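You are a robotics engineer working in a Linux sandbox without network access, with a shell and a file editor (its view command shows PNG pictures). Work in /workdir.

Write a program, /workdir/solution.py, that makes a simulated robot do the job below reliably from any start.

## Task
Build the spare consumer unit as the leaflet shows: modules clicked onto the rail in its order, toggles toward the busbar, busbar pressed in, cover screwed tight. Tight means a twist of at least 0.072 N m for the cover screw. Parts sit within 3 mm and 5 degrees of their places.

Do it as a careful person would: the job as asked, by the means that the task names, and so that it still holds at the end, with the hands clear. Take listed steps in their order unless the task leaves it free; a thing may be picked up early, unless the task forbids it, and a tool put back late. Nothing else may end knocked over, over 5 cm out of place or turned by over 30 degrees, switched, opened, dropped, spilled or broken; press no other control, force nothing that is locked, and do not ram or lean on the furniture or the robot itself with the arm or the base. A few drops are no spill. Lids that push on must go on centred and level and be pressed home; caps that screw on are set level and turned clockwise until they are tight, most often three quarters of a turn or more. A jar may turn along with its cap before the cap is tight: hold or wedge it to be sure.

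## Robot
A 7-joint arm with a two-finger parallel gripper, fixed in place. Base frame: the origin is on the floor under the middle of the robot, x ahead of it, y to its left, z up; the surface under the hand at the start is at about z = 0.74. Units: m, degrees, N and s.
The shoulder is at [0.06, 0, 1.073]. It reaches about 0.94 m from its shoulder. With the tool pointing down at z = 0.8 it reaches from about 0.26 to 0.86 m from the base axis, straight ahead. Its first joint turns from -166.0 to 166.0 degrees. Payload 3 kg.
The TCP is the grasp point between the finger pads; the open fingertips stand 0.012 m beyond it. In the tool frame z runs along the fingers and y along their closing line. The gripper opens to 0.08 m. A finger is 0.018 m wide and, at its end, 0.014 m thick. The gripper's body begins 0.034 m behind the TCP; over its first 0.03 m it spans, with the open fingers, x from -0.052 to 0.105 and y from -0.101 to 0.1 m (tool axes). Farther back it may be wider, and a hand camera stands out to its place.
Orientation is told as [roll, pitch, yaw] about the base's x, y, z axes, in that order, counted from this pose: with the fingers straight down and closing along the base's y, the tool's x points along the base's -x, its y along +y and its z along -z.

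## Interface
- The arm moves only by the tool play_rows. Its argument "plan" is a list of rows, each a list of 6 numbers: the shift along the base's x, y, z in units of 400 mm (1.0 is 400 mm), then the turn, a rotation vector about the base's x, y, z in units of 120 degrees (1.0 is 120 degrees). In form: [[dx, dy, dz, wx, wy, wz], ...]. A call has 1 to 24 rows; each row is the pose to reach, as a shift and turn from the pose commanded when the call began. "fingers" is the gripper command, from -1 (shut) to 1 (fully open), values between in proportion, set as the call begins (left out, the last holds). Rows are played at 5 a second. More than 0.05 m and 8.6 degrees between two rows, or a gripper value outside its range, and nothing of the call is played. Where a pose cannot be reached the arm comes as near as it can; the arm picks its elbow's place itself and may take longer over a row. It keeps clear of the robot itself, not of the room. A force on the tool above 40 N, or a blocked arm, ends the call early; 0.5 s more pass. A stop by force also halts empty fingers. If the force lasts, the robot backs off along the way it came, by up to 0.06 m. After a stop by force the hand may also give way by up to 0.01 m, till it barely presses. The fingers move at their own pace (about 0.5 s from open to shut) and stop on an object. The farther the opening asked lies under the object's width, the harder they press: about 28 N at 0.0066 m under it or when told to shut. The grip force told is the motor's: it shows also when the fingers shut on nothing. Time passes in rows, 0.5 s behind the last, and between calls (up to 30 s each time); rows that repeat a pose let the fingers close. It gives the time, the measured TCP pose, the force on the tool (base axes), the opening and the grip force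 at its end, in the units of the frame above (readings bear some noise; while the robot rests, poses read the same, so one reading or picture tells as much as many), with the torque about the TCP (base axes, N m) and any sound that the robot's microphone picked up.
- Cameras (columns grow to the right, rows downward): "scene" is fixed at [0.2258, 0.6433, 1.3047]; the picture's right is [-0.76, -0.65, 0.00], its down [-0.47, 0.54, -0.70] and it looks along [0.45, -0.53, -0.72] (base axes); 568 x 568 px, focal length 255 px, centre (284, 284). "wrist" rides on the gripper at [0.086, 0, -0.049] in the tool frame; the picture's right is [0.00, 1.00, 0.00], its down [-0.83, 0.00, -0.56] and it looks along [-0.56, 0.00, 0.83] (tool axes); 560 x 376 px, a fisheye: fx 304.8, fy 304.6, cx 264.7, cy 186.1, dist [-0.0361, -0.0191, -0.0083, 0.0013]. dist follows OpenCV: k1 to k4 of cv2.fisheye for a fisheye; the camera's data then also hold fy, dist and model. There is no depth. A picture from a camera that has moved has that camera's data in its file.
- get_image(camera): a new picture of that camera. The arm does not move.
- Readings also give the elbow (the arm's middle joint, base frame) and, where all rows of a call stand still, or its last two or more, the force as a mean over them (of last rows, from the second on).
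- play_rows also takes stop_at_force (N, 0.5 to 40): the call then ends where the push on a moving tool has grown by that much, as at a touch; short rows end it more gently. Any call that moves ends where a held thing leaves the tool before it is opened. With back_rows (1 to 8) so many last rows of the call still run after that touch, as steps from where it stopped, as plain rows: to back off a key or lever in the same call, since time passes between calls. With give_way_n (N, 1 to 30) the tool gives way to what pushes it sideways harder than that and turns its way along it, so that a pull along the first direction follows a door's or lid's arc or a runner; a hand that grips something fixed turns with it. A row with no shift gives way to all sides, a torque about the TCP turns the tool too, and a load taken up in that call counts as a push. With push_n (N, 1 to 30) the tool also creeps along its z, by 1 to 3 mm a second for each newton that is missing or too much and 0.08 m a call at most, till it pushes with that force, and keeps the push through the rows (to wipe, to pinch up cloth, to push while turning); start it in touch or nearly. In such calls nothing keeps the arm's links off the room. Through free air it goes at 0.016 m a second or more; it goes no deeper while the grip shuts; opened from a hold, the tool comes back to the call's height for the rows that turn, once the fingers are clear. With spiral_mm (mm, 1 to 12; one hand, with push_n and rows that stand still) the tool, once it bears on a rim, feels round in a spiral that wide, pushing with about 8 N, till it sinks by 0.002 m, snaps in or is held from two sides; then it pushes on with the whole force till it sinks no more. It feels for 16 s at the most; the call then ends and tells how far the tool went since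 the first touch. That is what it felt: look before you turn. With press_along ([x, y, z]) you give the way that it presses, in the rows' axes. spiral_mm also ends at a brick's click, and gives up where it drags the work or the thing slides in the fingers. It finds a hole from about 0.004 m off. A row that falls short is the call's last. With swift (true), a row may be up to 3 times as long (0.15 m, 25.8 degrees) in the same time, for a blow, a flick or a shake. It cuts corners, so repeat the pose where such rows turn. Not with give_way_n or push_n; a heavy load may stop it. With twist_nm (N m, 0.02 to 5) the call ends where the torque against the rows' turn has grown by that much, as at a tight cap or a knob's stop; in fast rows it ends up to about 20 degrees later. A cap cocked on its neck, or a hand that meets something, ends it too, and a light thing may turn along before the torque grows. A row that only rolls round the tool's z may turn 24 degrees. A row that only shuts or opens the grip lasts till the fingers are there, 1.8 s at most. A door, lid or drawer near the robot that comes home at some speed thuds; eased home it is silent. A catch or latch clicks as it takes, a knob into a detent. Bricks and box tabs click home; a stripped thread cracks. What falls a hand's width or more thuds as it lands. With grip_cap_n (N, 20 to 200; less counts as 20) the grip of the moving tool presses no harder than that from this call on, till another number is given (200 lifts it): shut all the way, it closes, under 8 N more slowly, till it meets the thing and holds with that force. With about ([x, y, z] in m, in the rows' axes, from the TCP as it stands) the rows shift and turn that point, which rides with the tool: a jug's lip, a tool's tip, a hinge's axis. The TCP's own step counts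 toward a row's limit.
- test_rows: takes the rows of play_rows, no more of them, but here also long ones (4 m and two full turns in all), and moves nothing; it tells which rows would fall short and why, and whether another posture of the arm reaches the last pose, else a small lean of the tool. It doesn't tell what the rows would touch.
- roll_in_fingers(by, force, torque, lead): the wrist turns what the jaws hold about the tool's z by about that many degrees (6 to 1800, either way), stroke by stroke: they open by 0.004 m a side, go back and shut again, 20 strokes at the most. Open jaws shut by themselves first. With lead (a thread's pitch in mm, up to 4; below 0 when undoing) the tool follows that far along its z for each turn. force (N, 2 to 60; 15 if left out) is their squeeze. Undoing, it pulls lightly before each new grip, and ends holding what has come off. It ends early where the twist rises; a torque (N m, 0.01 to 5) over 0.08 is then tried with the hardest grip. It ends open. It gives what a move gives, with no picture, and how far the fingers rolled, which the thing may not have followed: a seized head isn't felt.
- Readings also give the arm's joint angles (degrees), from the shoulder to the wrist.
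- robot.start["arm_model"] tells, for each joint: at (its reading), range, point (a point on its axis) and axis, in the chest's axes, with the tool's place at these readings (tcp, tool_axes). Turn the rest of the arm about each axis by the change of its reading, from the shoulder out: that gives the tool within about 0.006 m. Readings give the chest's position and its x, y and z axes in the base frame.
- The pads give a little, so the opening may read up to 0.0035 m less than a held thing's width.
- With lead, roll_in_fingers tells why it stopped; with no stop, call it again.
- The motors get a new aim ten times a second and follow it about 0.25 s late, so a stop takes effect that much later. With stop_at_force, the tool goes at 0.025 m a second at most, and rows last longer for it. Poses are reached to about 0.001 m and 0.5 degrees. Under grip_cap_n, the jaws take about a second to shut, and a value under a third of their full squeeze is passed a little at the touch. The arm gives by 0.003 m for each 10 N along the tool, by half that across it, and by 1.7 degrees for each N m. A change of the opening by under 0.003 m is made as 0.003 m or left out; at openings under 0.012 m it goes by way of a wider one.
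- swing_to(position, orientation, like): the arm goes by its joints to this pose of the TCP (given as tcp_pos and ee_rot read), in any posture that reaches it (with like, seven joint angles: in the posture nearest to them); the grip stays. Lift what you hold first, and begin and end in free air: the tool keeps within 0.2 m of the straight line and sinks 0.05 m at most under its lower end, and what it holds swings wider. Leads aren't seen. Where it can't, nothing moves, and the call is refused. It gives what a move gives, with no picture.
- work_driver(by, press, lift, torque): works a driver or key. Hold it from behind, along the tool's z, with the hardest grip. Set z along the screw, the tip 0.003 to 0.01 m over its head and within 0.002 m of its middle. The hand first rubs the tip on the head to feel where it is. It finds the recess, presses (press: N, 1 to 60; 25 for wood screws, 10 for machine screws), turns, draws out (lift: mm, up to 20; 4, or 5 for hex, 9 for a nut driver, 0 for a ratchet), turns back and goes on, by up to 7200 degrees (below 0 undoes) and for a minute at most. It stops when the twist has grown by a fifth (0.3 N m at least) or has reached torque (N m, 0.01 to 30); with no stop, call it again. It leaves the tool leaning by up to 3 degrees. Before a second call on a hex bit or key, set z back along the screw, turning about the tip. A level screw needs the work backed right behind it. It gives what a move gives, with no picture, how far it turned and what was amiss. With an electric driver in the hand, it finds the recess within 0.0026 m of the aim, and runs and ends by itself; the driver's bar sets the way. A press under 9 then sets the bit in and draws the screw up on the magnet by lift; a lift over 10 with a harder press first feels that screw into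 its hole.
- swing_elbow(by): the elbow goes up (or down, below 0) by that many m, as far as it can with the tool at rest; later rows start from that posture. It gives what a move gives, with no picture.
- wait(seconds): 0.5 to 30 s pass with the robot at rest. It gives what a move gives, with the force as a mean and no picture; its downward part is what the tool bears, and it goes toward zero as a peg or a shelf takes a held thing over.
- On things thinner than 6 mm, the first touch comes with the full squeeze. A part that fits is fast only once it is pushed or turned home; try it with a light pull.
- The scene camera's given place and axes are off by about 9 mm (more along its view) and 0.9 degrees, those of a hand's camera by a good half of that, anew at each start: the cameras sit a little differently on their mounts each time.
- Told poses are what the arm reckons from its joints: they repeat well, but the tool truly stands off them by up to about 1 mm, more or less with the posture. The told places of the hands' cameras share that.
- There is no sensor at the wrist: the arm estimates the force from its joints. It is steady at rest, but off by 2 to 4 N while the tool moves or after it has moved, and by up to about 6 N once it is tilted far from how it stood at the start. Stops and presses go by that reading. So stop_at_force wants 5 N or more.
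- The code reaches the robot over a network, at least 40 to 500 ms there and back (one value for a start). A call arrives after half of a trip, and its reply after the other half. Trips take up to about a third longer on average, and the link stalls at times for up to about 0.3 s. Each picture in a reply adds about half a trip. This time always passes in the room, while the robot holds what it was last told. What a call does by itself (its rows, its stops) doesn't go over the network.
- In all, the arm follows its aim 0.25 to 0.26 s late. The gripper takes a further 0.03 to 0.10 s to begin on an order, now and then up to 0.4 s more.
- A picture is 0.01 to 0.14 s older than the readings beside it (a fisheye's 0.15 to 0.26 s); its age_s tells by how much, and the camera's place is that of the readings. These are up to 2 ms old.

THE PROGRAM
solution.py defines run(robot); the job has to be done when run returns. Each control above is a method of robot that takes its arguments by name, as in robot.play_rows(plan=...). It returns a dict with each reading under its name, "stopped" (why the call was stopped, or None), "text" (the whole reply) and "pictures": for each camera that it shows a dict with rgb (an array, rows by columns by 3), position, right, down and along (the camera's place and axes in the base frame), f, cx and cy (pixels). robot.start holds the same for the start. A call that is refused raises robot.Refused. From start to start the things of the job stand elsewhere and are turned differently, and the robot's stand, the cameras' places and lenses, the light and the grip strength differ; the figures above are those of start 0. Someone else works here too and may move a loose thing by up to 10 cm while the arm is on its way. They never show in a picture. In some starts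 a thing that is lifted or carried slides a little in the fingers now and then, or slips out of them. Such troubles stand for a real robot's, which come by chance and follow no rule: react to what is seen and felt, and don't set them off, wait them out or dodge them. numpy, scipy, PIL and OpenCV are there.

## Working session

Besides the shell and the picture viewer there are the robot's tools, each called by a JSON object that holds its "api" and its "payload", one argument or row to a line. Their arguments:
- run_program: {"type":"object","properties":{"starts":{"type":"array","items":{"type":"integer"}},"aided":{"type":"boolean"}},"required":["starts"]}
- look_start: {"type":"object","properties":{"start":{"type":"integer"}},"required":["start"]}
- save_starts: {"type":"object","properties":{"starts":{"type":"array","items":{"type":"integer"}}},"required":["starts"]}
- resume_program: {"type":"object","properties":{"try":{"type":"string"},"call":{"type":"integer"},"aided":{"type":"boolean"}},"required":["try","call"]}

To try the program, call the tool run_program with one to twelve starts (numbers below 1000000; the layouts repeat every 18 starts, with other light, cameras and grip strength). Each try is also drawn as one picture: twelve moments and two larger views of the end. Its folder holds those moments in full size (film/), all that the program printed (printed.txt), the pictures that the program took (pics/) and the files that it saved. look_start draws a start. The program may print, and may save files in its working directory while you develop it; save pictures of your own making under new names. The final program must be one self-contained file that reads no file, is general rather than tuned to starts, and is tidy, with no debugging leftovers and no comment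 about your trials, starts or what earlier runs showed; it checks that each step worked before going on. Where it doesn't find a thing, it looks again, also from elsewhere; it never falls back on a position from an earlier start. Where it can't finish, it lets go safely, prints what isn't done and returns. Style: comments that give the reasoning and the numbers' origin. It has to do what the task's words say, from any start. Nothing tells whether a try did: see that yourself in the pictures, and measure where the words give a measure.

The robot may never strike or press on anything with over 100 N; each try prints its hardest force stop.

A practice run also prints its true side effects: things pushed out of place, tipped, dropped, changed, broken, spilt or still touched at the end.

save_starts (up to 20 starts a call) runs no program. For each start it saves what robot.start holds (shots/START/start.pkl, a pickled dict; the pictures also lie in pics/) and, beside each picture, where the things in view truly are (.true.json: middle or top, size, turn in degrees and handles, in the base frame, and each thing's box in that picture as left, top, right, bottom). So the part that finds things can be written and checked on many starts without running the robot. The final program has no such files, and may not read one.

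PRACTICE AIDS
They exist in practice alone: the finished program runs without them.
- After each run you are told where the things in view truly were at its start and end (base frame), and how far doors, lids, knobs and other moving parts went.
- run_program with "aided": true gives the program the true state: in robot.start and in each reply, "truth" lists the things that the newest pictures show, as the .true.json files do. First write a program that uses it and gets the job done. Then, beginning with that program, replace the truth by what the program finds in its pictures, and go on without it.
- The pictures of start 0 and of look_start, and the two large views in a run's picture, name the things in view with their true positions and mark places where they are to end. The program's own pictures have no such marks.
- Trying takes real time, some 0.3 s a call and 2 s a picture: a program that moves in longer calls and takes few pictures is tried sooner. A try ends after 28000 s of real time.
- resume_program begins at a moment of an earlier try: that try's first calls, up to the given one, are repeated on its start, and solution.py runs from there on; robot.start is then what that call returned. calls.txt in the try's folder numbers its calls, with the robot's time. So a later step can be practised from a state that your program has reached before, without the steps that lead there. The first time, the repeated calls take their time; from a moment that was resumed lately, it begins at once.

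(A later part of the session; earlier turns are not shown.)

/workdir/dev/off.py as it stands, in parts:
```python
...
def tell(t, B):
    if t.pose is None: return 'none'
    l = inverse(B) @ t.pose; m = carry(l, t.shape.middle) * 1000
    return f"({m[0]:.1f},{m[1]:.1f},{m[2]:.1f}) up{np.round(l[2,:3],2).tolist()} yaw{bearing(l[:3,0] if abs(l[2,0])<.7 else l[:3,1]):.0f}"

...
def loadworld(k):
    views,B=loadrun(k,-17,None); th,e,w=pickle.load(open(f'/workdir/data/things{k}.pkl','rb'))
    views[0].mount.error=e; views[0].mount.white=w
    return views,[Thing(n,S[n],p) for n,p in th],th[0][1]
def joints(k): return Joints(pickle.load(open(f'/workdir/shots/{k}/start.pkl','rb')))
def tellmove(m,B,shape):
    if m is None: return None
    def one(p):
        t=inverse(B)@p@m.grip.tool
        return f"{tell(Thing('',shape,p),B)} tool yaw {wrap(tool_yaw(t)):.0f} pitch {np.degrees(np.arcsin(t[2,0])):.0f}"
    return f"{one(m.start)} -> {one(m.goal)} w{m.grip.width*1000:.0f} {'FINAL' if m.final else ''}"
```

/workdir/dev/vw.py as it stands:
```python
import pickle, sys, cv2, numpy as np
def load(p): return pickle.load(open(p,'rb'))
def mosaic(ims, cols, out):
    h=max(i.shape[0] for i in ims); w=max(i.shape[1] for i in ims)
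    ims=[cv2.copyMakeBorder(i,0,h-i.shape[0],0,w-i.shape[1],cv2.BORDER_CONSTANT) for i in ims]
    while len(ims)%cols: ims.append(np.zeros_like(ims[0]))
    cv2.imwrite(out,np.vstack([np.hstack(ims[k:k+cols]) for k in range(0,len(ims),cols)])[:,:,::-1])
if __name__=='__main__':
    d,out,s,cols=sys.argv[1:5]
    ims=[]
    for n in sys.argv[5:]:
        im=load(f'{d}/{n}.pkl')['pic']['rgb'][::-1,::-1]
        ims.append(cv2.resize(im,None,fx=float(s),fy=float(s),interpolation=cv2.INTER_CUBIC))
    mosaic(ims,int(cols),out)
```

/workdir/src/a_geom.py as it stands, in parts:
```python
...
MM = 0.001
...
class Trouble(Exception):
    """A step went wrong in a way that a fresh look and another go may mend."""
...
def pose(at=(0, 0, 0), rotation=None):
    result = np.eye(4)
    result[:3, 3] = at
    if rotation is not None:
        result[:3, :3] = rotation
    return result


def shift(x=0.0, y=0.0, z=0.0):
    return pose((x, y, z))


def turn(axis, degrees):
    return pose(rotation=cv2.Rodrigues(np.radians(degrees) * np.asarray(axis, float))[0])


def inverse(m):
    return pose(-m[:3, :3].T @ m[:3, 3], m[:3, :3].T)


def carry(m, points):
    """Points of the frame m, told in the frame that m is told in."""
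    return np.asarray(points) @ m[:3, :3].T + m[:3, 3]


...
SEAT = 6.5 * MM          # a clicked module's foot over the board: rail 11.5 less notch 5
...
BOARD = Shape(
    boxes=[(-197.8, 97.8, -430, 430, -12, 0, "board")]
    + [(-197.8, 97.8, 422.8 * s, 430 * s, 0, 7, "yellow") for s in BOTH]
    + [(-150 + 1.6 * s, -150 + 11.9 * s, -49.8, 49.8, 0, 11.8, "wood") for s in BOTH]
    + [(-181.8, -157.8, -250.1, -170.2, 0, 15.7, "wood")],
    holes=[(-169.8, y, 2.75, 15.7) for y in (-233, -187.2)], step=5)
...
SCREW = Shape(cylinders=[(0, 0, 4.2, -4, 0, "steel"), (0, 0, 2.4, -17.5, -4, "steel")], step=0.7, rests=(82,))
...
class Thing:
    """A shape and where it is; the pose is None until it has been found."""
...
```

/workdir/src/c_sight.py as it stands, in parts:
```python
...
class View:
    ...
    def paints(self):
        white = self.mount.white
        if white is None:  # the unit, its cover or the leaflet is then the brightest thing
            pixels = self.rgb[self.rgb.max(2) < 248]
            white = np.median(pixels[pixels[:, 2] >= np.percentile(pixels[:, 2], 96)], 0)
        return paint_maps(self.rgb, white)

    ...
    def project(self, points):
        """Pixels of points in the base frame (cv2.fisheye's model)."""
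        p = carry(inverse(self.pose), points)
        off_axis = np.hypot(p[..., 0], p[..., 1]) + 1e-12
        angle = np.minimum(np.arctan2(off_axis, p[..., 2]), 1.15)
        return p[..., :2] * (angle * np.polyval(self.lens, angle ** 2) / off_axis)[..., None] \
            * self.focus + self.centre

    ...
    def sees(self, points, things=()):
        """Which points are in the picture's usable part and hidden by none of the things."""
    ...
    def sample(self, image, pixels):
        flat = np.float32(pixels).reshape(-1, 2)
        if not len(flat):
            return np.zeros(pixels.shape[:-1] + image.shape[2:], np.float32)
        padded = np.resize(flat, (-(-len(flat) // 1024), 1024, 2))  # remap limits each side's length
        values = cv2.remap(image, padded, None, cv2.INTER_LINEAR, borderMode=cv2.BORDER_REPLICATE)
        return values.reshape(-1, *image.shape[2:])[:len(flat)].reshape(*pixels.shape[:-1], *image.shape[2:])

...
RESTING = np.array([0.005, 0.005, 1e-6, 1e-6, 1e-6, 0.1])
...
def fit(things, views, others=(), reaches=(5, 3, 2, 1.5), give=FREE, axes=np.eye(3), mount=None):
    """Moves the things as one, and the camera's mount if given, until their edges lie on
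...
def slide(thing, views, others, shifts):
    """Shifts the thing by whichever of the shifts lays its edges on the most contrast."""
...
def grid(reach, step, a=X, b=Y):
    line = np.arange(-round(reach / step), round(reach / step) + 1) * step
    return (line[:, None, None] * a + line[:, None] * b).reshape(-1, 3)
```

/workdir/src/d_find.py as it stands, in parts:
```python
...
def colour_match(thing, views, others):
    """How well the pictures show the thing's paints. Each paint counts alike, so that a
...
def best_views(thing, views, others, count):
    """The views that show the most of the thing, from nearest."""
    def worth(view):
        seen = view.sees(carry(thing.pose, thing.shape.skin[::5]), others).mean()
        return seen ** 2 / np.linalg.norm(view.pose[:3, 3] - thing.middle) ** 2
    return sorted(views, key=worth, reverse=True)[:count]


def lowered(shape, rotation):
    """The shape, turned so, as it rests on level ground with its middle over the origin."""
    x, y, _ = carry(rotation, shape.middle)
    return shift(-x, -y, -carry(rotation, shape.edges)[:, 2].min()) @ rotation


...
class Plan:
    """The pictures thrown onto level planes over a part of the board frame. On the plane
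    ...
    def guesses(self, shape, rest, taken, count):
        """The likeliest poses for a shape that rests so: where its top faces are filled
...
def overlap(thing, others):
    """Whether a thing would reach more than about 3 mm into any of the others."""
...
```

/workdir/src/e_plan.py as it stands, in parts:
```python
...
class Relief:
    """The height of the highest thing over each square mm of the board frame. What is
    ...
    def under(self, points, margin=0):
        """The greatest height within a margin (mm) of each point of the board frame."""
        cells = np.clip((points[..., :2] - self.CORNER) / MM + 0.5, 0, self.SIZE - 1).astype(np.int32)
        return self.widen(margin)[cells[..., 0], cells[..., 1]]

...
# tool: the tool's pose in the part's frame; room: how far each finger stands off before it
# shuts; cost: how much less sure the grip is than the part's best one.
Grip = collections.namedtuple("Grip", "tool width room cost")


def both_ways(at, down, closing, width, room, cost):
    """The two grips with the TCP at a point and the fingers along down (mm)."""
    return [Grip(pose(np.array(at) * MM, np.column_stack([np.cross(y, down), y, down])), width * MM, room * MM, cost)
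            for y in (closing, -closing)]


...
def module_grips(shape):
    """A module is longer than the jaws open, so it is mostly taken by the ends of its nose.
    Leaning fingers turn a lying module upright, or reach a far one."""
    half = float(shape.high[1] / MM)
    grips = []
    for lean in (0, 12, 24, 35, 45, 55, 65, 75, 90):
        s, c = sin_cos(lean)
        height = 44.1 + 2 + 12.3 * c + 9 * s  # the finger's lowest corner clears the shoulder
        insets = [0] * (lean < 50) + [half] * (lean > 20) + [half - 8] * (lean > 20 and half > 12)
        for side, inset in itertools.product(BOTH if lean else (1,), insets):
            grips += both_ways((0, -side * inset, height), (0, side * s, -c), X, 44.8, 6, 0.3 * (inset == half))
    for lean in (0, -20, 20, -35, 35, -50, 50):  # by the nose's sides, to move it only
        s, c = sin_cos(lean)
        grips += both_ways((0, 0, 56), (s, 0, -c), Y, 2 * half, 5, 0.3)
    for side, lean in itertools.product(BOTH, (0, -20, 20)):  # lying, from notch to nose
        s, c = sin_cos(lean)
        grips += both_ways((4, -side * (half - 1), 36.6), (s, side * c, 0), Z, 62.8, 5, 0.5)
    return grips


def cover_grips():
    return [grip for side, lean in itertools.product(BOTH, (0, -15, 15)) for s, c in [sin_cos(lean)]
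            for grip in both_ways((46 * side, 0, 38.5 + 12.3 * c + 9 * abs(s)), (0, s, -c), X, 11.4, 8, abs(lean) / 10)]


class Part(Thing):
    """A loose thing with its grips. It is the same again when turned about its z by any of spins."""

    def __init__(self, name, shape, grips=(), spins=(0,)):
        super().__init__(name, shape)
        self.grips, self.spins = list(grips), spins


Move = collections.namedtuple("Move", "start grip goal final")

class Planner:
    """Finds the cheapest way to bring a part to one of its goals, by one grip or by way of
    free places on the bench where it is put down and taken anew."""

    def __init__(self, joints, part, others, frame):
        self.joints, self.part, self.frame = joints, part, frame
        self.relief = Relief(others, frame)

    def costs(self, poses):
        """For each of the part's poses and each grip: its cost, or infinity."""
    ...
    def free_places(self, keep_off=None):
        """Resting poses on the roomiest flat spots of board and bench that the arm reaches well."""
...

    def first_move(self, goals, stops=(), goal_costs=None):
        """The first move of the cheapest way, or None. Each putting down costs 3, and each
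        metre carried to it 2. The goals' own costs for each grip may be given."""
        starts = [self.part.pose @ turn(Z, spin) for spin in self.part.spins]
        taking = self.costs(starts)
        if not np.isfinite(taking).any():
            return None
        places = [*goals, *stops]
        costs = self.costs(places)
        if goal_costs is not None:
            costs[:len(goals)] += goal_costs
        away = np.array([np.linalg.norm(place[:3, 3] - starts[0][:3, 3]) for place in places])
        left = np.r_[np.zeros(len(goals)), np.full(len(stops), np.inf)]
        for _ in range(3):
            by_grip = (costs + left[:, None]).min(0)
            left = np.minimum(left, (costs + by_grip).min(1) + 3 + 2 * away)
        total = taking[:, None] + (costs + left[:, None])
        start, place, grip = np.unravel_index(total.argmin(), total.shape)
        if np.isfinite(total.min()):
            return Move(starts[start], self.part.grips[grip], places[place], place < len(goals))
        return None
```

```bash
cd /workdir; python3 - <<'E'
import re
s=open('src/e_plan.py').read()
s=s.replace('''    def first_move(self, goals, stops=(), goal_costs=None):
        """The first move of the cheapest way, or None. Each putting down costs 3, and each
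        metre carried to it 2. The goals' own costs for each grip may be given."""
        starts = [self.part.pose @ turn(Z, spin) for spin in self.part.spins]
        taking = self.costs(starts)
        if not np.isfinite(taking).any():
            return None
        places = [*goals, *stops]
        costs = self.costs(places)
        if goal_costs is not None:
            costs[:len(goals)] += goal_costs
        away = np.array([np.linalg.norm(place[:3, 3] - starts[0][:3, 3]) for place in places])
        left = np.r_[np.zeros(len(goals)), np.full(len(stops), np.inf)]
        for _ in range(3):
            by_grip = (costs + left[:, None]).min(0)
            left = np.minimum(left, (costs + by_grip).min(1) + 3 + 2 * away)
        total = taking[:, None] + (costs + left[:, None])
        start, place, grip = np.unravel_index(total.argmin(), total.shape)
        if np.isfinite(total.min()):
            return Move(starts[start], self.part.grips[grip], places[place], place < len(goals))
        return None
''','''    def first_move(self, stops=(), park=False):
        """The first move of the cheapest way to the part's place, or None; with park, it
        has to end on one of the stops. Each putting down costs 3, each metre carried to it 2."""
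        part = self.part
        starts = [part.pose @ turn(Z, spin) for spin in part.spins]
        taking = self.costs(starts)
        if not np.isfinite(taking).any():
            return None
        places = [self.frame @ part.place, *stops]
        costs = self.costs(places)
        costs[0, [not grip.mounts for grip in part.grips]] = np.inf
        away = np.array([np.linalg.norm(place[:3, 3] - starts[0][:3, 3]) for place in places])
        left = np.r_[0, np.full(len(stops), 50 if park else np.inf)]
        for _ in range(3):
            by_grip = (costs + left[:, None]).min(0)
            left = np.minimum(left, (costs + by_grip).min(1) + 3 + 2 * away)
        left[0] = np.inf if park else 0
        total = taking[:, None] + (costs + left[:, None])
        start, place, grip = np.unravel_index(total.argmin(), total.shape)
        if np.isfinite(total.min()):
            return Move(part, starts[start], part.grips[grip], places[place], place == 0, total.min())
        return None


def next_move(joints, part, things, frame):
    """The next move that brings a part nearer to being mounted: of the part itself, or
    else of one of the fewest loose neighbours without which there is room to take it."""
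    def planner(mover, gone=()):
        return Planner(joints, mover, [t for t in things if t is not mover and t not in gone], frame)

    def best(planner):
        direct = planner.first_move()
        if direct and direct.cost < 3:  # no way by a stop costs less
            return direct
        return planner.first_move(planner.free_places())

    move = best(planner(part))
    if move:
        return move
    near = sorted((t for t in things if t is not part and isinstance(t, Part) and t.grips and not t.mounted
                   and t.shape.radius > 0.04), key=lambda t: np.linalg.norm(t.middle - part.middle))[:5]
    for gone in itertools.chain(*(itertools.combinations(near, count) for count in (1, 2, 3, 4))):
        if best(planner(part, gone)):
            for mover in map(planner, gone):
                move = mover.first_move(mover.free_places(keep_off=part.middle), park=True)
                if move:
                    return move
    raise Trouble(f"there is no way to take the {part.name}")
''')
s=s.replace('''Move = collections.namedtuple("Move", "start grip goal final")''','''Move = collections.namedtuple("Move", "part start grip goal final cost")''')
s=s.replace('''# shuts; cost: how much less sure the grip is than the part's best one.
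Grip = collections.namedtuple("Grip", "tool width room cost")''','''# shuts; cost: how much less sure the grip is than the part's best one; mounts: whether the
# part can be put in its place with it.
Grip = collections.namedtuple("Grip", "tool width room cost mounts")''')
s=s.replace('''def both_ways(at, down, closing, width, room, cost):
    """The two grips with the TCP at a point and the fingers along down (mm)."""
    return [Grip(pose(np.array(at) * MM, np.column_stack([np.cross(y, down), y, down])), width * MM, room * MM, cost)
            for y in (closing, -closing)]''','''def both_ways(at, down, closing, width, room, cost, mounts=False):
    """The two grips with the TCP at a point and the fingers along down (mm)."""
    return [Grip(pose(np.array(at) * MM, np.column_stack([np.cross(y, down), y, down])),
                 width * MM, room * MM, cost, mounts) for y in (closing, -closing)]''')
s=s.replace('''X, 44.8, 6, 0.3 * (inset == half))''','''X, 44.8, 6,
                               0.3 * (inset == half), mounts=lean < 20)''')
s=s.replace('''            for grip in both_ways((46 * side, 0, 38.5 + 12.3 * c + 9 * abs(s)), (0, s, -c), X, 11.4, 8, abs(lean) / 10)]''','''            for grip in both_ways((46 * side, 0, 38.5 + 12.3 * c + 9 * abs(s)), (0, s, -c), X, 11.4, 8,
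                                  abs(lean) / 10, mounts=True)]''')
s=s.replace('''    """A loose thing with its grips. It is the same again when turned about its z by any of spins."""

    def __init__(self, name, shape, grips=(), spins=(0,)):
        super().__init__(name, shape)
        self.grips, self.spins = list(grips), spins
''','''    """A loose thing with its grips and its place in the unit (board frame). It is the same
    again when turned about its z by any of spins."""

    def __init__(self, name, shape, place=None, grips=(), spins=(0,)):
        super().__init__(name, shape)
        self.place, self.grips, self.spins = place, list(grips), spins
        self.mounted = False
''')
s=s.replace('"""Finds the cheapest way to bring a part to one of its goals, by one grip','"""Finds the cheapest way to bring a part to its place, by one grip')
open('src/e_plan.py','w').write(s)
E
cat > dev/p1.py <<'E'
from off import *
order='main safety green red blue blue yellow yellow blank'.split(); ys=[-81,-45,-18,0,18,36,54,72,90]
for k in map(int,sys.argv[1:]):
    views,known,B=loadworld(k); J=joints(k); parts=[]
    for n,y in zip(order,ys):
        t=[t for t in known if t.name==n and not isinstance(t,Part)][0]
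        p=Part(n,t.shape,shift(0,y*MM,SEAT),module_grips(t.shape)); p.pose=t.pose
        known[known.index(t)]=p; parts.append(p)
    cnt=0
    for p in parts:
        for it in range(8):
            t0=time.time()
            try: m=next_move(J,p,known,B)
            except Trouble as e: print(k,e,tell(p,B),np.round(p.middle,3)); break
            cnt+=1
            if not m.final and (it or m.part is not p) or m.cost>3 and m.final: print(k,p.name,'|',m.part.name,tellmove(m,B,p.shape),round(m.cost,1),round(time.time()-t0,1))
            m.part.pose=m.goal
            if m.final: break
        p.pose=B@p.place; p.mounted=True
    print(k,'moves',cnt)
E
export OMP_NUM_THREADS=1; (./o p1.py 0 8 11 15 > /tmp/a.txt &  ./o p1.py 17 5 9 10 > /tmp/b.txt; wait); cat /tmp/a.txt /tmp/b.txt | cut -c1-220
```

```text
0 safety | yellow (15.0,389.9,37.6) up[-0.0, 0.0, 1.0] yaw0 tool yaw 90 pitch -35 -> (190.0,-380.0,25.6) up[0.0, 0.0, 1.0] yaw-0 tool yaw 90 pitch -35 w45  5.6 5.2
0 safety | safety (41.0,338.3,17.7) up[0.0, -1.0, 0.0] yaw23 tool yaw -157 pitch 20 -> (80.0,-510.0,5.7) up[-0.0, -1.0, 0.0] yaw180 tool yaw 0 pitch 20 w63  12.1 2.6
0 safety | safety (80.0,-510.0,5.7) up[-0.0, -1.0, 0.0] yaw180 tool yaw -90 pitch 45 -> (80.0,-510.0,25.6) up[0.0, 0.0, 1.0] yaw-0 tool yaw 90 pitch -45 w45  4.7 2.6
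0 moves 12
8 main | main (-150.0,-120.0,17.7) up[0.0, -1.0, 0.0] yaw120 tool yaw 30 pitch -35 -> (-150.0,-120.0,37.7) up[-0.0, -0.0, 1.0] yaw0 tool yaw -90 pitch 55 w45  4.8 2.0
8 safety | yellow (15.0,390.0,37.6) up[0.0, 0.0, 1.0] yaw0 tool yaw 90 pitch -35 -> (-130.0,130.0,37.7) up[-0.0, -0.0, 1.0] yaw0 tool yaw 90 pitch -35 w45  4.8 3.5
8 safety | safety (58.8,344.5,17.7) up[0.0, -1.0, -0.0] yaw81 tool yaw 171 pitch 35 -> (-150.0,-120.0,37.7) up[-0.0, -0.0, 1.0] yaw-60 tool yaw 30 pitch -55 w45  6.2 2.0
8 moves 13
11 main | main (-150.0,100.0,17.7) up[-0.0, -1.0, 0.0] yaw150 tool yaw 60 pitch -25 -> (-150.0,100.0,37.6) up[-0.0, -0.0, 1.0] yaw0 tool yaw -90 pitch 65 w45  5.0 1.8
11 safety | yellow (-115.0,245.1,37.6) up[0.0, 0.0, 1.0] yaw0 tool yaw 90 pitch -0 -> (-150.0,100.0,37.6) up[-0.0, -0.0, 1.0] yaw0 tool yaw 90 pitch 0 w45  3.3 3.8
11 safety | safety (-12.8,293.0,17.7) up[0.0, -1.0, -0.0] yaw-63 tool yaw 117 pitch 0 -> (-40.0,-490.0,5.7) up[0.0, -1.0, 0.0] yaw-180 tool yaw 0 pitch 0 w63  11.7 1.8
11 safety | safety (-40.0,-490.0,5.7) up[0.0, -1.0, 0.0] yaw-180 tool yaw -90 pitch 45 -> (-40.0,-490.0,25.6) up[-0.0, -0.0, 1.0] yaw0 tool yaw 90 pitch -45 w45  4.7 1.9
11 moves 14
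15 main | main (-150.0,-120.0,17.7) up[0.0, -1.0, 0.0] yaw120 tool yaw 30 pitch -35 -> (-150.0,-120.0,37.6) up[0.0, -0.0, 1.0] yaw180 tool yaw 90 pitch 55 w45  4.8 1.9
15 safety | green (-114.9,295.1,37.6) up[0.0, 0.0, 1.0] yaw-0 tool yaw 90 pitch -0 -> (-220.0,480.0,25.6) up[0.0, 0.0, 1.0] yaw90 tool yaw -180 pitch -0 w45  3.4 3.3
15 safety | safety (-24.0,288.4,17.7) up[0.0, -1.0, 0.0] yaw-103 tool yaw 77 pitch -20 -> (-40.0,-490.0,5.7) up[0.0, -1.0, 0.0] yaw150 tool yaw -30 pitch -20 w63  12.3 2.1
15 safety | safety (-40.0,-490.0,5.7) up[0.0, -1.0, 0.0] yaw150 tool yaw -120 pitch 45 -> (-40.0,-490.0,25.6) up[-0.0, 0.0, 1.0] yaw-0 tool yaw 90 pitch -45 w45  4.7 2.1
15 moves 14
17 safety | yellow (15.2,390.6,36.6) up[0.0, 0.01, 1.0] yaw0 tool yaw -90 pitch 24 -> (-160.0,500.0,25.6) up[-0.0, 0.0, 1.0] yaw60 tool yaw -30 pitch 24 w45  3.9 2.5
17 safety | safety (66.4,322.1,17.7) up[0.0, -1.0, 0.0] yaw1 tool yaw 1 pitch -20 -> (-150.0,-120.0,17.7) up[0.0, -1.0, 0.0] yaw150 tool yaw 150 pitch -20 w63  10.6 1.0
17 safety | safety (-150.0,-120.0,17.7) up[0.0, -1.0, 0.0] yaw150 tool yaw -120 pitch 35 -> (-150.0,-120.0,37.7) up[0.0, -0.0, 1.0] yaw-60 tool yaw 30 pitch -55 w45  4.8 1.0
17 moves 12
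5 main | safety (15.0,330.2,37.7) up[0.0, -0.0, 1.0] yaw0 tool yaw 90 pitch 0 -> (180.0,-270.0,25.6) up[0.0, -0.0, 1.0] yaw0 tool yaw 90 pitch 0 w45  4.2 5.5
5 main | main (-14.2,265.6,17.7) up[-0.0, -1.0, -0.0] yaw180 tool yaw 180 pitch 20 -> (-40.0,-510.0,5.7) up[-0.0, -1.0, 0.0] yaw150 tool yaw 150 pitch 20 w63  12.6 2.5
5 main | main (-40.0,-510.0,5.7) up[-0.0, -1.0, 0.0] yaw150 tool yaw -120 pitch 45 -> (-40.0,-510.0,25.7) up[-0.0, -0.0, 1.0] yaw60 tool yaw 150 pitch -45 w45  4.7 2.5
5 moves 13
9 main | red (14.9,190.2,37.6) up[0.0, -0.0, 1.0] yaw0 tool yaw 90 pitch 0 -> (-150.0,100.0,37.6) up[0.0, 0.0, 1.0] yaw0 tool yaw 90 pitch -0 w45  3.4 3.2
9 main | main (65.1,244.1,17.7) up[0.0, -1.0, -0.0] yaw142 tool yaw 142 pitch 20 -> (-130.0,-120.0,17.7) up[0.0, -1.0, 0.0] yaw120 tool yaw 120 pitch 20 w63  13.0 1.8
9 main | main (-130.0,-120.0,17.7) up[0.0, -1.0, 0.0] yaw120 tool yaw 30 pitch -25 -> (-130.0,-120.0,37.6) up[-0.0, -0.0, 1.0] yaw-180 tool yaw 90 pitch 65 w45  5.0 1.8
9 moves 13
10 main | red (15.1,190.0,37.6) up[0.0, -0.0, 1.0] yaw0 tool yaw 90 pitch 0 -> (180.0,-370.0,25.7) up[-0.0, 0.0, 1.0] yaw-0 tool yaw 90 pitch -0 w45  4.2 4.4
10 main | main (94.0,250.2,17.1) up[-0.01, -1.0, 0.01] yaw-154 tool yaw -64 pitch 35 -> (150.0,-460.0,25.6) up[-0.0, 0.0, 1.0] yaw-30 tool yaw 60 pitch -55 w45  7.2 2.4
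10 moves 11
```

```bash
cd /workdir; cat > dev/f2.py <<'E'
from off import *
ims=[]
for k in map(int,sys.argv[1:]):
    views,known,B=loadworld(k); t0=time.time()
    plan=Plan(views[7:],B,(-.25,.16,-.52,.52),.0015,known)
    level=plan.level('steel',0.006)
    rel=Relief(known,B)
    taken=rel.under(plan.cells,2)>20*MM
    g=plan.guesses(SCREW,lowered(SCREW,SCREW.rests[0]),taken,24)
    out=[]
    for m,p in g:
        t=Thing('s',SCREW,p)
        if overlap(t,known): continue
        vs=best_views(t,views,known,5)
        slide(t,vs,known,grid(0.003,0.0005))
        sh=fit([t],vs,known,(3,2,1.5,1.5),RESTING); cm=colour_match(t,vs,known)
        out.append((round(sh*cm,2),round(sh,2),round(float(m),2),*(carry(inverse(B)@t.pose,SCREW.middle)[:2]*1000).round().astype(int).tolist()))
    out.sort(reverse=True); keep=[]
    for o in out:
        if all(np.hypot(o[3]-q[3],o[4]-q[4])>8 for q in keep): keep.append(o)
    print(k,round(time.time()-t0,1),keep[:4])
E
export OMP_NUM_THREADS=1; (./o f2.py 0 1 2 3 4 5 6 7 8 > /tmp/a.txt &  ./o f2.py 9 10 11 12 13 15 16 17 > /tmp/b.txt; wait); cat /tmp/a.txt /tmp/b.txt | cut -c1-220; grep -l screw\" shots/*/pics/*.true.json | head -3
```

```text
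0 8.1 [(0.47, 0.48, 0.6, -104, -38), (0.47, 0.47, 0.55, 7, 316), (0.46, 0.46, 0.56, -5, 410), (0.27, 0.44, 0.58, -151, -323)]
1 7.7 [(0.49, 0.49, 0.52, -146, 303), (0.44, 0.5, 0.59, -134, 123), (0.37, 0.5, 0.54, -159, -281), (0.37, 0.37, 0.51, 7, 355)]
2 7.1 [(0.39, 0.4, 0.4, 5, 113), (0.26, 0.38, 0.51, -166, -300), (0.16, 0.37, 0.41, -146, 413), (0.09, 0.34, 0.42, -163, -313)]
3 6.8 [(0.47, 0.47, 0.41, -36, -246), (0.44, 0.51, 0.66, -115, -58), (0.43, 0.44, 0.52, 66, 277), (0.39, 0.39, 0.45, 51, 238)]
4 7.6 [(0.47, 0.62, 0.67, -169, -66), (0.34, 0.54, 0.46, -125, 258), (0.34, 0.53, 0.46, -107, 258), (0.25, 0.49, 0.6, -153, -276)]
5 7.8 [(0.63, 0.62, 0.52, 0, 354), (0.49, 0.48, 0.46, 23, 359), (0.45, 0.46, 0.48, 8, 356), (0.37, 0.45, 0.61, -141, 144)]
6 7.3 [(0.34, 0.47, 0.59, -181, -285), (0.27, 0.41, 0.5, 107, -197), (0.09, 0.28, 0.43, -181, -272), (0.02, 0.12, 0.42, -138, 421)]
7 7.3 [(0.44, 0.53, 0.62, -111, -39), (0.23, 0.36, 0.43, -139, 257), (0.15, 0.18, 0.45, -127, 359), (0.13, 0.22, 0.45, -146, 363)]
8 7.4 [(0.81, 0.8, 0.47, -142, 354), (0.51, 0.61, 0.46, -152, 352), (0.49, 0.54, 0.5, -156, 344), (0.45, 0.45, 0.46, 32, 352)]
9 8.0 [(0.87, 0.86, 0.51, -154, 404), (0.61, 0.61, 0.5, 48, 288), (0.52, 0.52, 0.5, 35, 271), (0.5, 0.52, 0.62, -111, 14)]
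10 7.3 [(0.57, 0.56, 0.5, 90, 283), (0.57, 0.56, 0.47, 21, 357), (0.55, 0.56, 0.5, -3, 353), (0.47, 0.47, 0.47, 49, 251)]
11 7.4 [(0.55, 0.6, 0.58, -175, 39), (0.32, 0.44, 0.59, -148, 419), (0.3, 0.36, 0.54, -136, 208), (0.28, 0.31, 0.54, -90, 257)]
12 7.1 [(0.71, 0.71, 0.43, -146, 406), (0.41, 0.41, 0.64, -114, 35), (0.4, 0.59, 0.48, -160, -287), (0.22, 0.29, 0.44, -125, 365)]
13 7.1 [(0.71, 0.71, 0.55, -144, 355), (0.51, 0.58, 0.69, -149, -334), (0.43, 0.48, 0.62, -91, -173), (0.41, 0.41, 0.49, -148, 407)]
15 7.5 [(0.31, 0.67, 0.5, -134, -154), (0.22, 0.29, 0.46, -151, 406), (0.08, 0.11, 0.46, -139, 364), (0.06, 0.07, 0.44, -131, 360)]
16 7.8 [(0.86, 0.85, 0.49, 2, 353), (0.49, 0.5, 0.49, 41, 359), (0.45, 0.54, 0.63, -168, -65), (0.43, 0.45, 0.5, 28, 360)]
17 8.0 [(0.76, 0.75, 0.56, -143, 355), (0.55, 0.56, 0.59, 26, 287), (0.55, 0.55, 0.67, 44, 339), (0.51, 0.55, 0.65, -95, -67)]
shots/0/pics/000_scene.true.json
shots/0/pics/000_wrist.true.json
shots/1/pics/000_scene.true.json
```

```bash
cd /workdir; cat > dev/f3.py <<'E'
from off import *
import json
ims=[]
for k in (0,1,2,4,6,8,10,13,16):
    views,known,B=loadworld(k)
    T={}
    for f in glob.glob(f'/workdir/shots/{k}/pics/*.true.json'):
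        d=json.load(open(f))
        for t in (d if isinstance(d,list) else d['things']):
            if 'screw' in t['name'] and 'driver' not in t['name']: T[tuple(t['centre'])]=t
    print(k,[(np.round(carry(inverse(B),c)*1000).tolist(),t['size'],t['tilt']) for c,t in T.items()])
    for c in T:
        th=Thing('s',SCREW,pose(c))
        for v in best_views(th,views,known,2):
            u=v.project(np.array(c)); im=cv2.getRectSubPix(v.raw,(44,44),tuple(map(float,u)))
            ims.append(cv2.resize(im,None,fx=3.5,fy=3.5,interpolation=cv2.INTER_CUBIC))
mosaic(ims,8,'/workdir/pics/a.png')
E
./o f3.py
```

```text
0 [([-103.0, -38.0, 4.0], [0.009, 0.009, 0.018], 79), ([-152.0, -325.0, 4.0], [0.009, 0.009, 0.018], 79)]
1 [([-133.0, 124.0, 4.0], [0.009, 0.009, 0.018], 79)]
2 []
4 []
6 [([105.0, -195.0, -3.0], [0.009, 0.009, 0.018], 127)]
8 [([-137.0, -125.0, 2.0], [0.009, 0.009, 0.018], 80)]
10 [([-178.0, -1.0, 3.0], [0.009, 0.009, 0.018], 79), ([-170.0, -233.0, 10.0], [0.009, 0.009, 0.018], 0)]
13 []
16 [([-167.0, -65.0, 4.0], [0.009, 0.009, 0.018], 79), ([-214.0, -307.0, -9.0], [0.009, 0.009, 0.018], 80)]
```

View /workdir/pics/a.png

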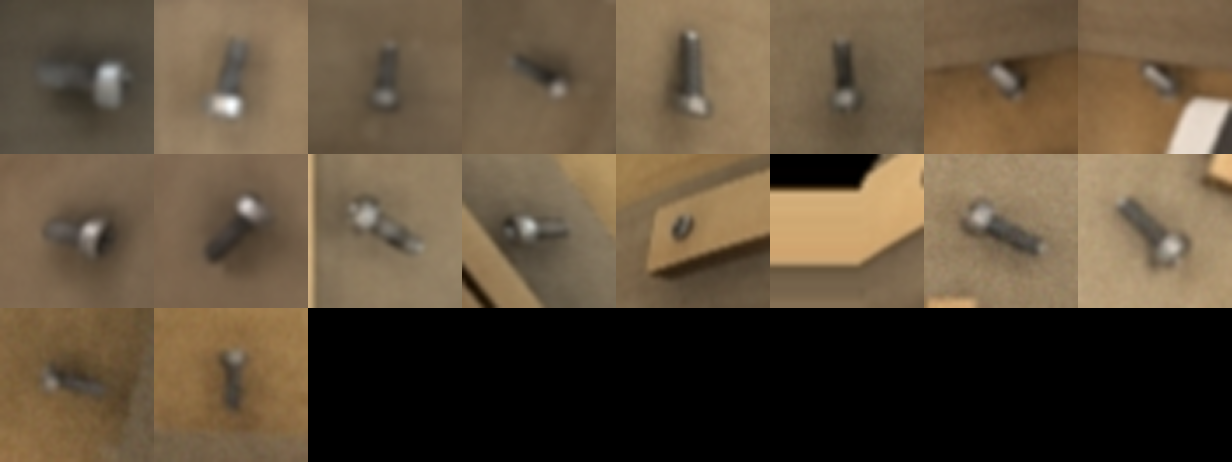

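```bash
cd /workdir; cat > dev/f2.py <<'E'
from off import *
def warmth(v):
    if not hasattr(v,'_w'): v._w=np.log((v.rgb[...,0]+4)/(v.rgb[...,2]+4))
    return v._w
def spots(views,known,B,area,count=8):
    cell=.0015
    cells=np.stack(np.meshgrid(np.arange(*area[:2],cell),np.arange(*area[2:],cell),[0.],indexing='ij'),-1)[:,:,0]
    cells[...,2]=Relief([t for t in known if t.shape is BOARD],B).under(cells)+.004
    pts=carry(B,cells.reshape(-1,3))
    tot=np.zeros(cells.shape[:2],np.float32); wt=tot.copy()
    disc=lambda n: cv2.getStructuringElement(cv2.MORPH_ELLIPSE,(n,n))
    for v in views:
        seen=v.sees(pts,known).reshape(tot.shape)
        seen=cv2.erode(np.uint8(seen),disc(3))>0
        w=v.sample(warmth(v),v.project(pts)).reshape(tot.shape)
        w=cv2.GaussianBlur(w,(0,0),.8)
        # closing that ignores unseen cells
        hi=cv2.dilate(np.where(seen,w,-9).astype(np.float32),disc(11))
        lo=cv2.erode(np.where(seen,hi,9).astype(np.float32),disc(11))
        d=v.pose[:3,3]-pts; r=np.linalg.norm(d,axis=1)
        k=((d[:,2]/r)**2*(.25/r)**2).reshape(tot.shape)*seen
        tot+=k*np.sqrt(np.clip(lo-w,0,.3)); wt+=k
    return (tot/(wt+.15))**2,cells
ims=[]
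for k in map(int,sys.argv[1:]):
    views,known,B=loadworld(k); t0=time.time()
    m,cells=spots(views,known,B,(-.25,.16,-.52,.52))
    ims.append(cv2.cvtColor(np.uint8(np.clip(m[::-1,::-1]/.25,0,1)*255),cv2.COLOR_GRAY2RGB))
    m=cv2.GaussianBlur(m,(0,0),1.5); out=[]
    for _ in range(5):
        i=np.unravel_index(m.argmax(),m.shape); out.append((round(float(m[i]),2),*(cells[i][:2]*1000).round().astype(int).tolist())); m[np.linalg.norm(cells-cells[i],axis=2)<.015]=0
    print(k,round(time.time()-t0,1),out)
mosaic(ims[:6],2,f'/workdir/pics/a{sys.argv[1]}.png')
E
export OMP_NUM_THREADS=1; (./o f2.py 0 1 2 3 4 5 6 7 8 > /tmp/a.txt &  ./o f2.py 9 10 11 12 13 15 16 17 > /tmp/b.txt; wait); cat /tmp/a.txt /tmp/b.txt | cut -c1-220
```

```text
0 6.7 [(0.2, -103, -33), (0.18, -143, 419), (0.16, -250, -81), (0.16, -148, -55), (0.16, 1, 417)]
1 5.9 [(0.18, -155, -279), (0.17, -130, 123), (0.16, -142, 417), (0.15, -250, -40), (0.14, -250, -73)]
2 6.3 [(0.21, 107, -78), (0.2, 1, 417), (0.17, -250, -82), (0.17, -100, 420), (0.17, -136, 420)]
3 6.0 [(0.18, -119, -60), (0.17, -148, 419), (0.16, -250, -106), (0.16, -8, 419), (0.15, -250, -61)]
4 6.1 [(0.2, 2, 417), (0.19, -250, -87), (0.17, -154, -280), (0.16, -100, 419), (0.16, -172, -61)]
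5 6.2 [(0.17, -250, -121), (0.16, -148, 419), (0.16, -250, -72), (0.16, 124, 240), (0.15, -1, 420)]
6 5.7 [(0.22, 110, -195), (0.2, 1, 417), (0.17, -182, -280), (0.15, 124, 239), (0.14, 125, 303)]
7 5.6 [(0.19, -109, -34), (0.15, -1, 419), (0.15, 124, 239), (0.14, -250, -72), (0.13, 125, 303)]
8 6.3 [(0.17, -136, -120), (0.16, 1, 419), (0.14, 124, 239), (0.13, -209, -31), (0.12, -50, 426)]
9 6.8 [(0.21, -170, -232), (0.19, -107, 9), (0.16, -1, 419), (0.15, 160, 111), (0.14, -250, -27)]
10 5.9 [(0.21, -170, -232), (0.18, -4, 419), (0.17, -148, 417), (0.16, -250, -118), (0.14, -175, -4)]
11 6.4 [(0.18, -206, -294), (0.18, -145, 419), (0.18, -250, -69), (0.17, 1, 417), (0.15, 124, 239)]
12 6.4 [(0.19, -118, 32), (0.17, -157, -285), (0.16, -136, 416), (0.14, 124, 239), (0.14, -49, 426)]
13 6.4 [(0.19, -89, -169), (0.16, -149, -330), (0.15, -2, 419), (0.14, 124, 239), (0.14, -145, 416)]
15 6.0 [(0.2, -143, 419), (0.19, -193, 116), (0.17, -1, 417), (0.16, -185, 99), (0.15, -103, 420)]
16 5.8 [(0.21, -221, -306), (0.18, -250, -100), (0.18, -1, 419), (0.18, -146, 417), (0.15, -164, -69)]
17 6.1 [(0.19, -95, -73), (0.18, -182, -271), (0.16, -145, 416), (0.15, 160, 219), (0.15, -4, 419)]
```

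View /workdir/pics/a0.png

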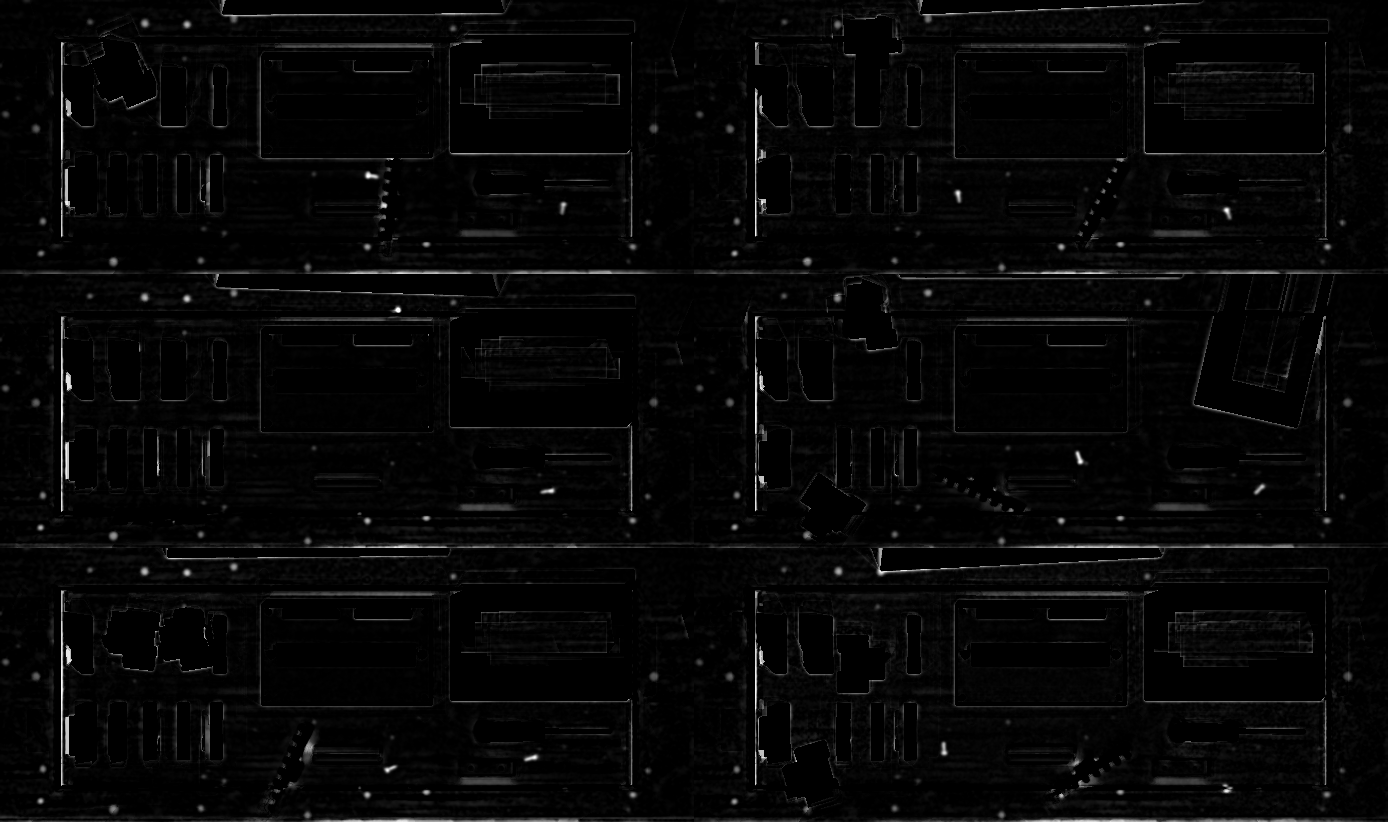

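```bash
cd /workdir; python3 - <<'E'
s=open('dev/f2.py').read()
s=s.replace("tot+=k*np.sqrt(np.clip(lo-w,0,.3)); wt+=k","st=v.sample(v.paints['steel'],v.project(pts)).reshape(tot.shape); tot+=k*np.sqrt(st*np.clip(lo-w,0,.2)/.2); wt+=k").replace("/.25,0,1","/.8,0,1")
open('dev/f2.py','w').write(s)
E
export OMP_NUM_THREADS=1; (./o f2.py 0 1 2 3 4 5 6 7 8 > /tmp/a.txt &  ./o f2.py 9 10 11 12 13 15 16 17 > /tmp/b.txt; wait); cat /tmp/a.txt /tmp/b.txt | cut -c1-220
```

```text
0 7.0 [(0.83, -103, -33), (0.57, -148, -325), (0.45, -118, 207), (0.44, -232, 350), (0.43, 1, 416)]
1 6.9 [(0.71, -130, 123), (0.69, -155, -279), (0.41, -142, 416), (0.3, -232, 350), (0.26, 77, 284)]
2 6.8 [(0.58, -164, -306), (0.47, 106, -78), (0.32, -250, -87), (0.2, -124, 216), (0.2, -250, -337)]
3 6.6 [(0.73, -119, -60), (0.57, -160, -331), (0.26, -250, -106), (0.24, 64, 269), (0.21, -250, -372)]
4 6.7 [(0.64, -172, -63), (0.58, -154, -280), (0.35, -250, -87), (0.31, 1, 416), (0.26, -100, 417)]
5 6.8 [(0.66, -146, 144), (0.34, 160, 239), (0.33, -202, -282), (0.28, -250, -120), (0.26, -154, 414)]
6 6.0 [(0.66, 109, -195), (0.59, -182, -280), (0.26, -250, -118), (0.21, -250, -372), (0.19, -128, 218)]
7 5.8 [(0.73, -109, -34), (0.53, -184, -334), (0.19, -142, 414), (0.16, -122, 218), (0.15, -250, -340)]
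8 5.9 [(0.71, -136, -120), (0.21, 53, -39), (0.21, 53, -21), (0.21, -140, 414), (0.21, 28, 351)]
9 7.1 [(0.79, -107, 9), (0.52, -170, -232), (0.51, 160, 111), (0.34, -100, 207), (0.33, -143, 414)]
10 6.5 [(0.63, -175, -4), (0.45, -169, -232), (0.38, -152, 416), (0.33, 92, 288), (0.25, -250, -120)]
11 6.9 [(0.64, -172, 39), (0.51, -146, 417), (0.49, -7, 416), (0.43, -104, 207), (0.43, -121, 207)]
12 6.9 [(0.79, -118, 32), (0.62, -157, -285), (0.25, -134, 414), (0.23, -121, 219), (0.2, 53, -48)]
13 6.9 [(0.77, -89, -169), (0.65, -149, -330), (0.36, -145, 414), (0.33, -79, 414), (0.21, -101, 219)]
15 6.6 [(0.49, -167, -289), (0.45, -134, -160), (0.38, -148, 416), (0.24, -101, 417), (0.23, -128, 417)]
16 6.2 [(0.66, -164, -69), (0.46, -151, 416), (0.33, -221, -306), (0.33, -250, -102), (0.28, -5, 417)]
17 5.9 [(0.77, -95, -72), (0.68, -182, -271), (0.5, -145, 416), (0.4, -76, 416), (0.35, 22, 317)]
```

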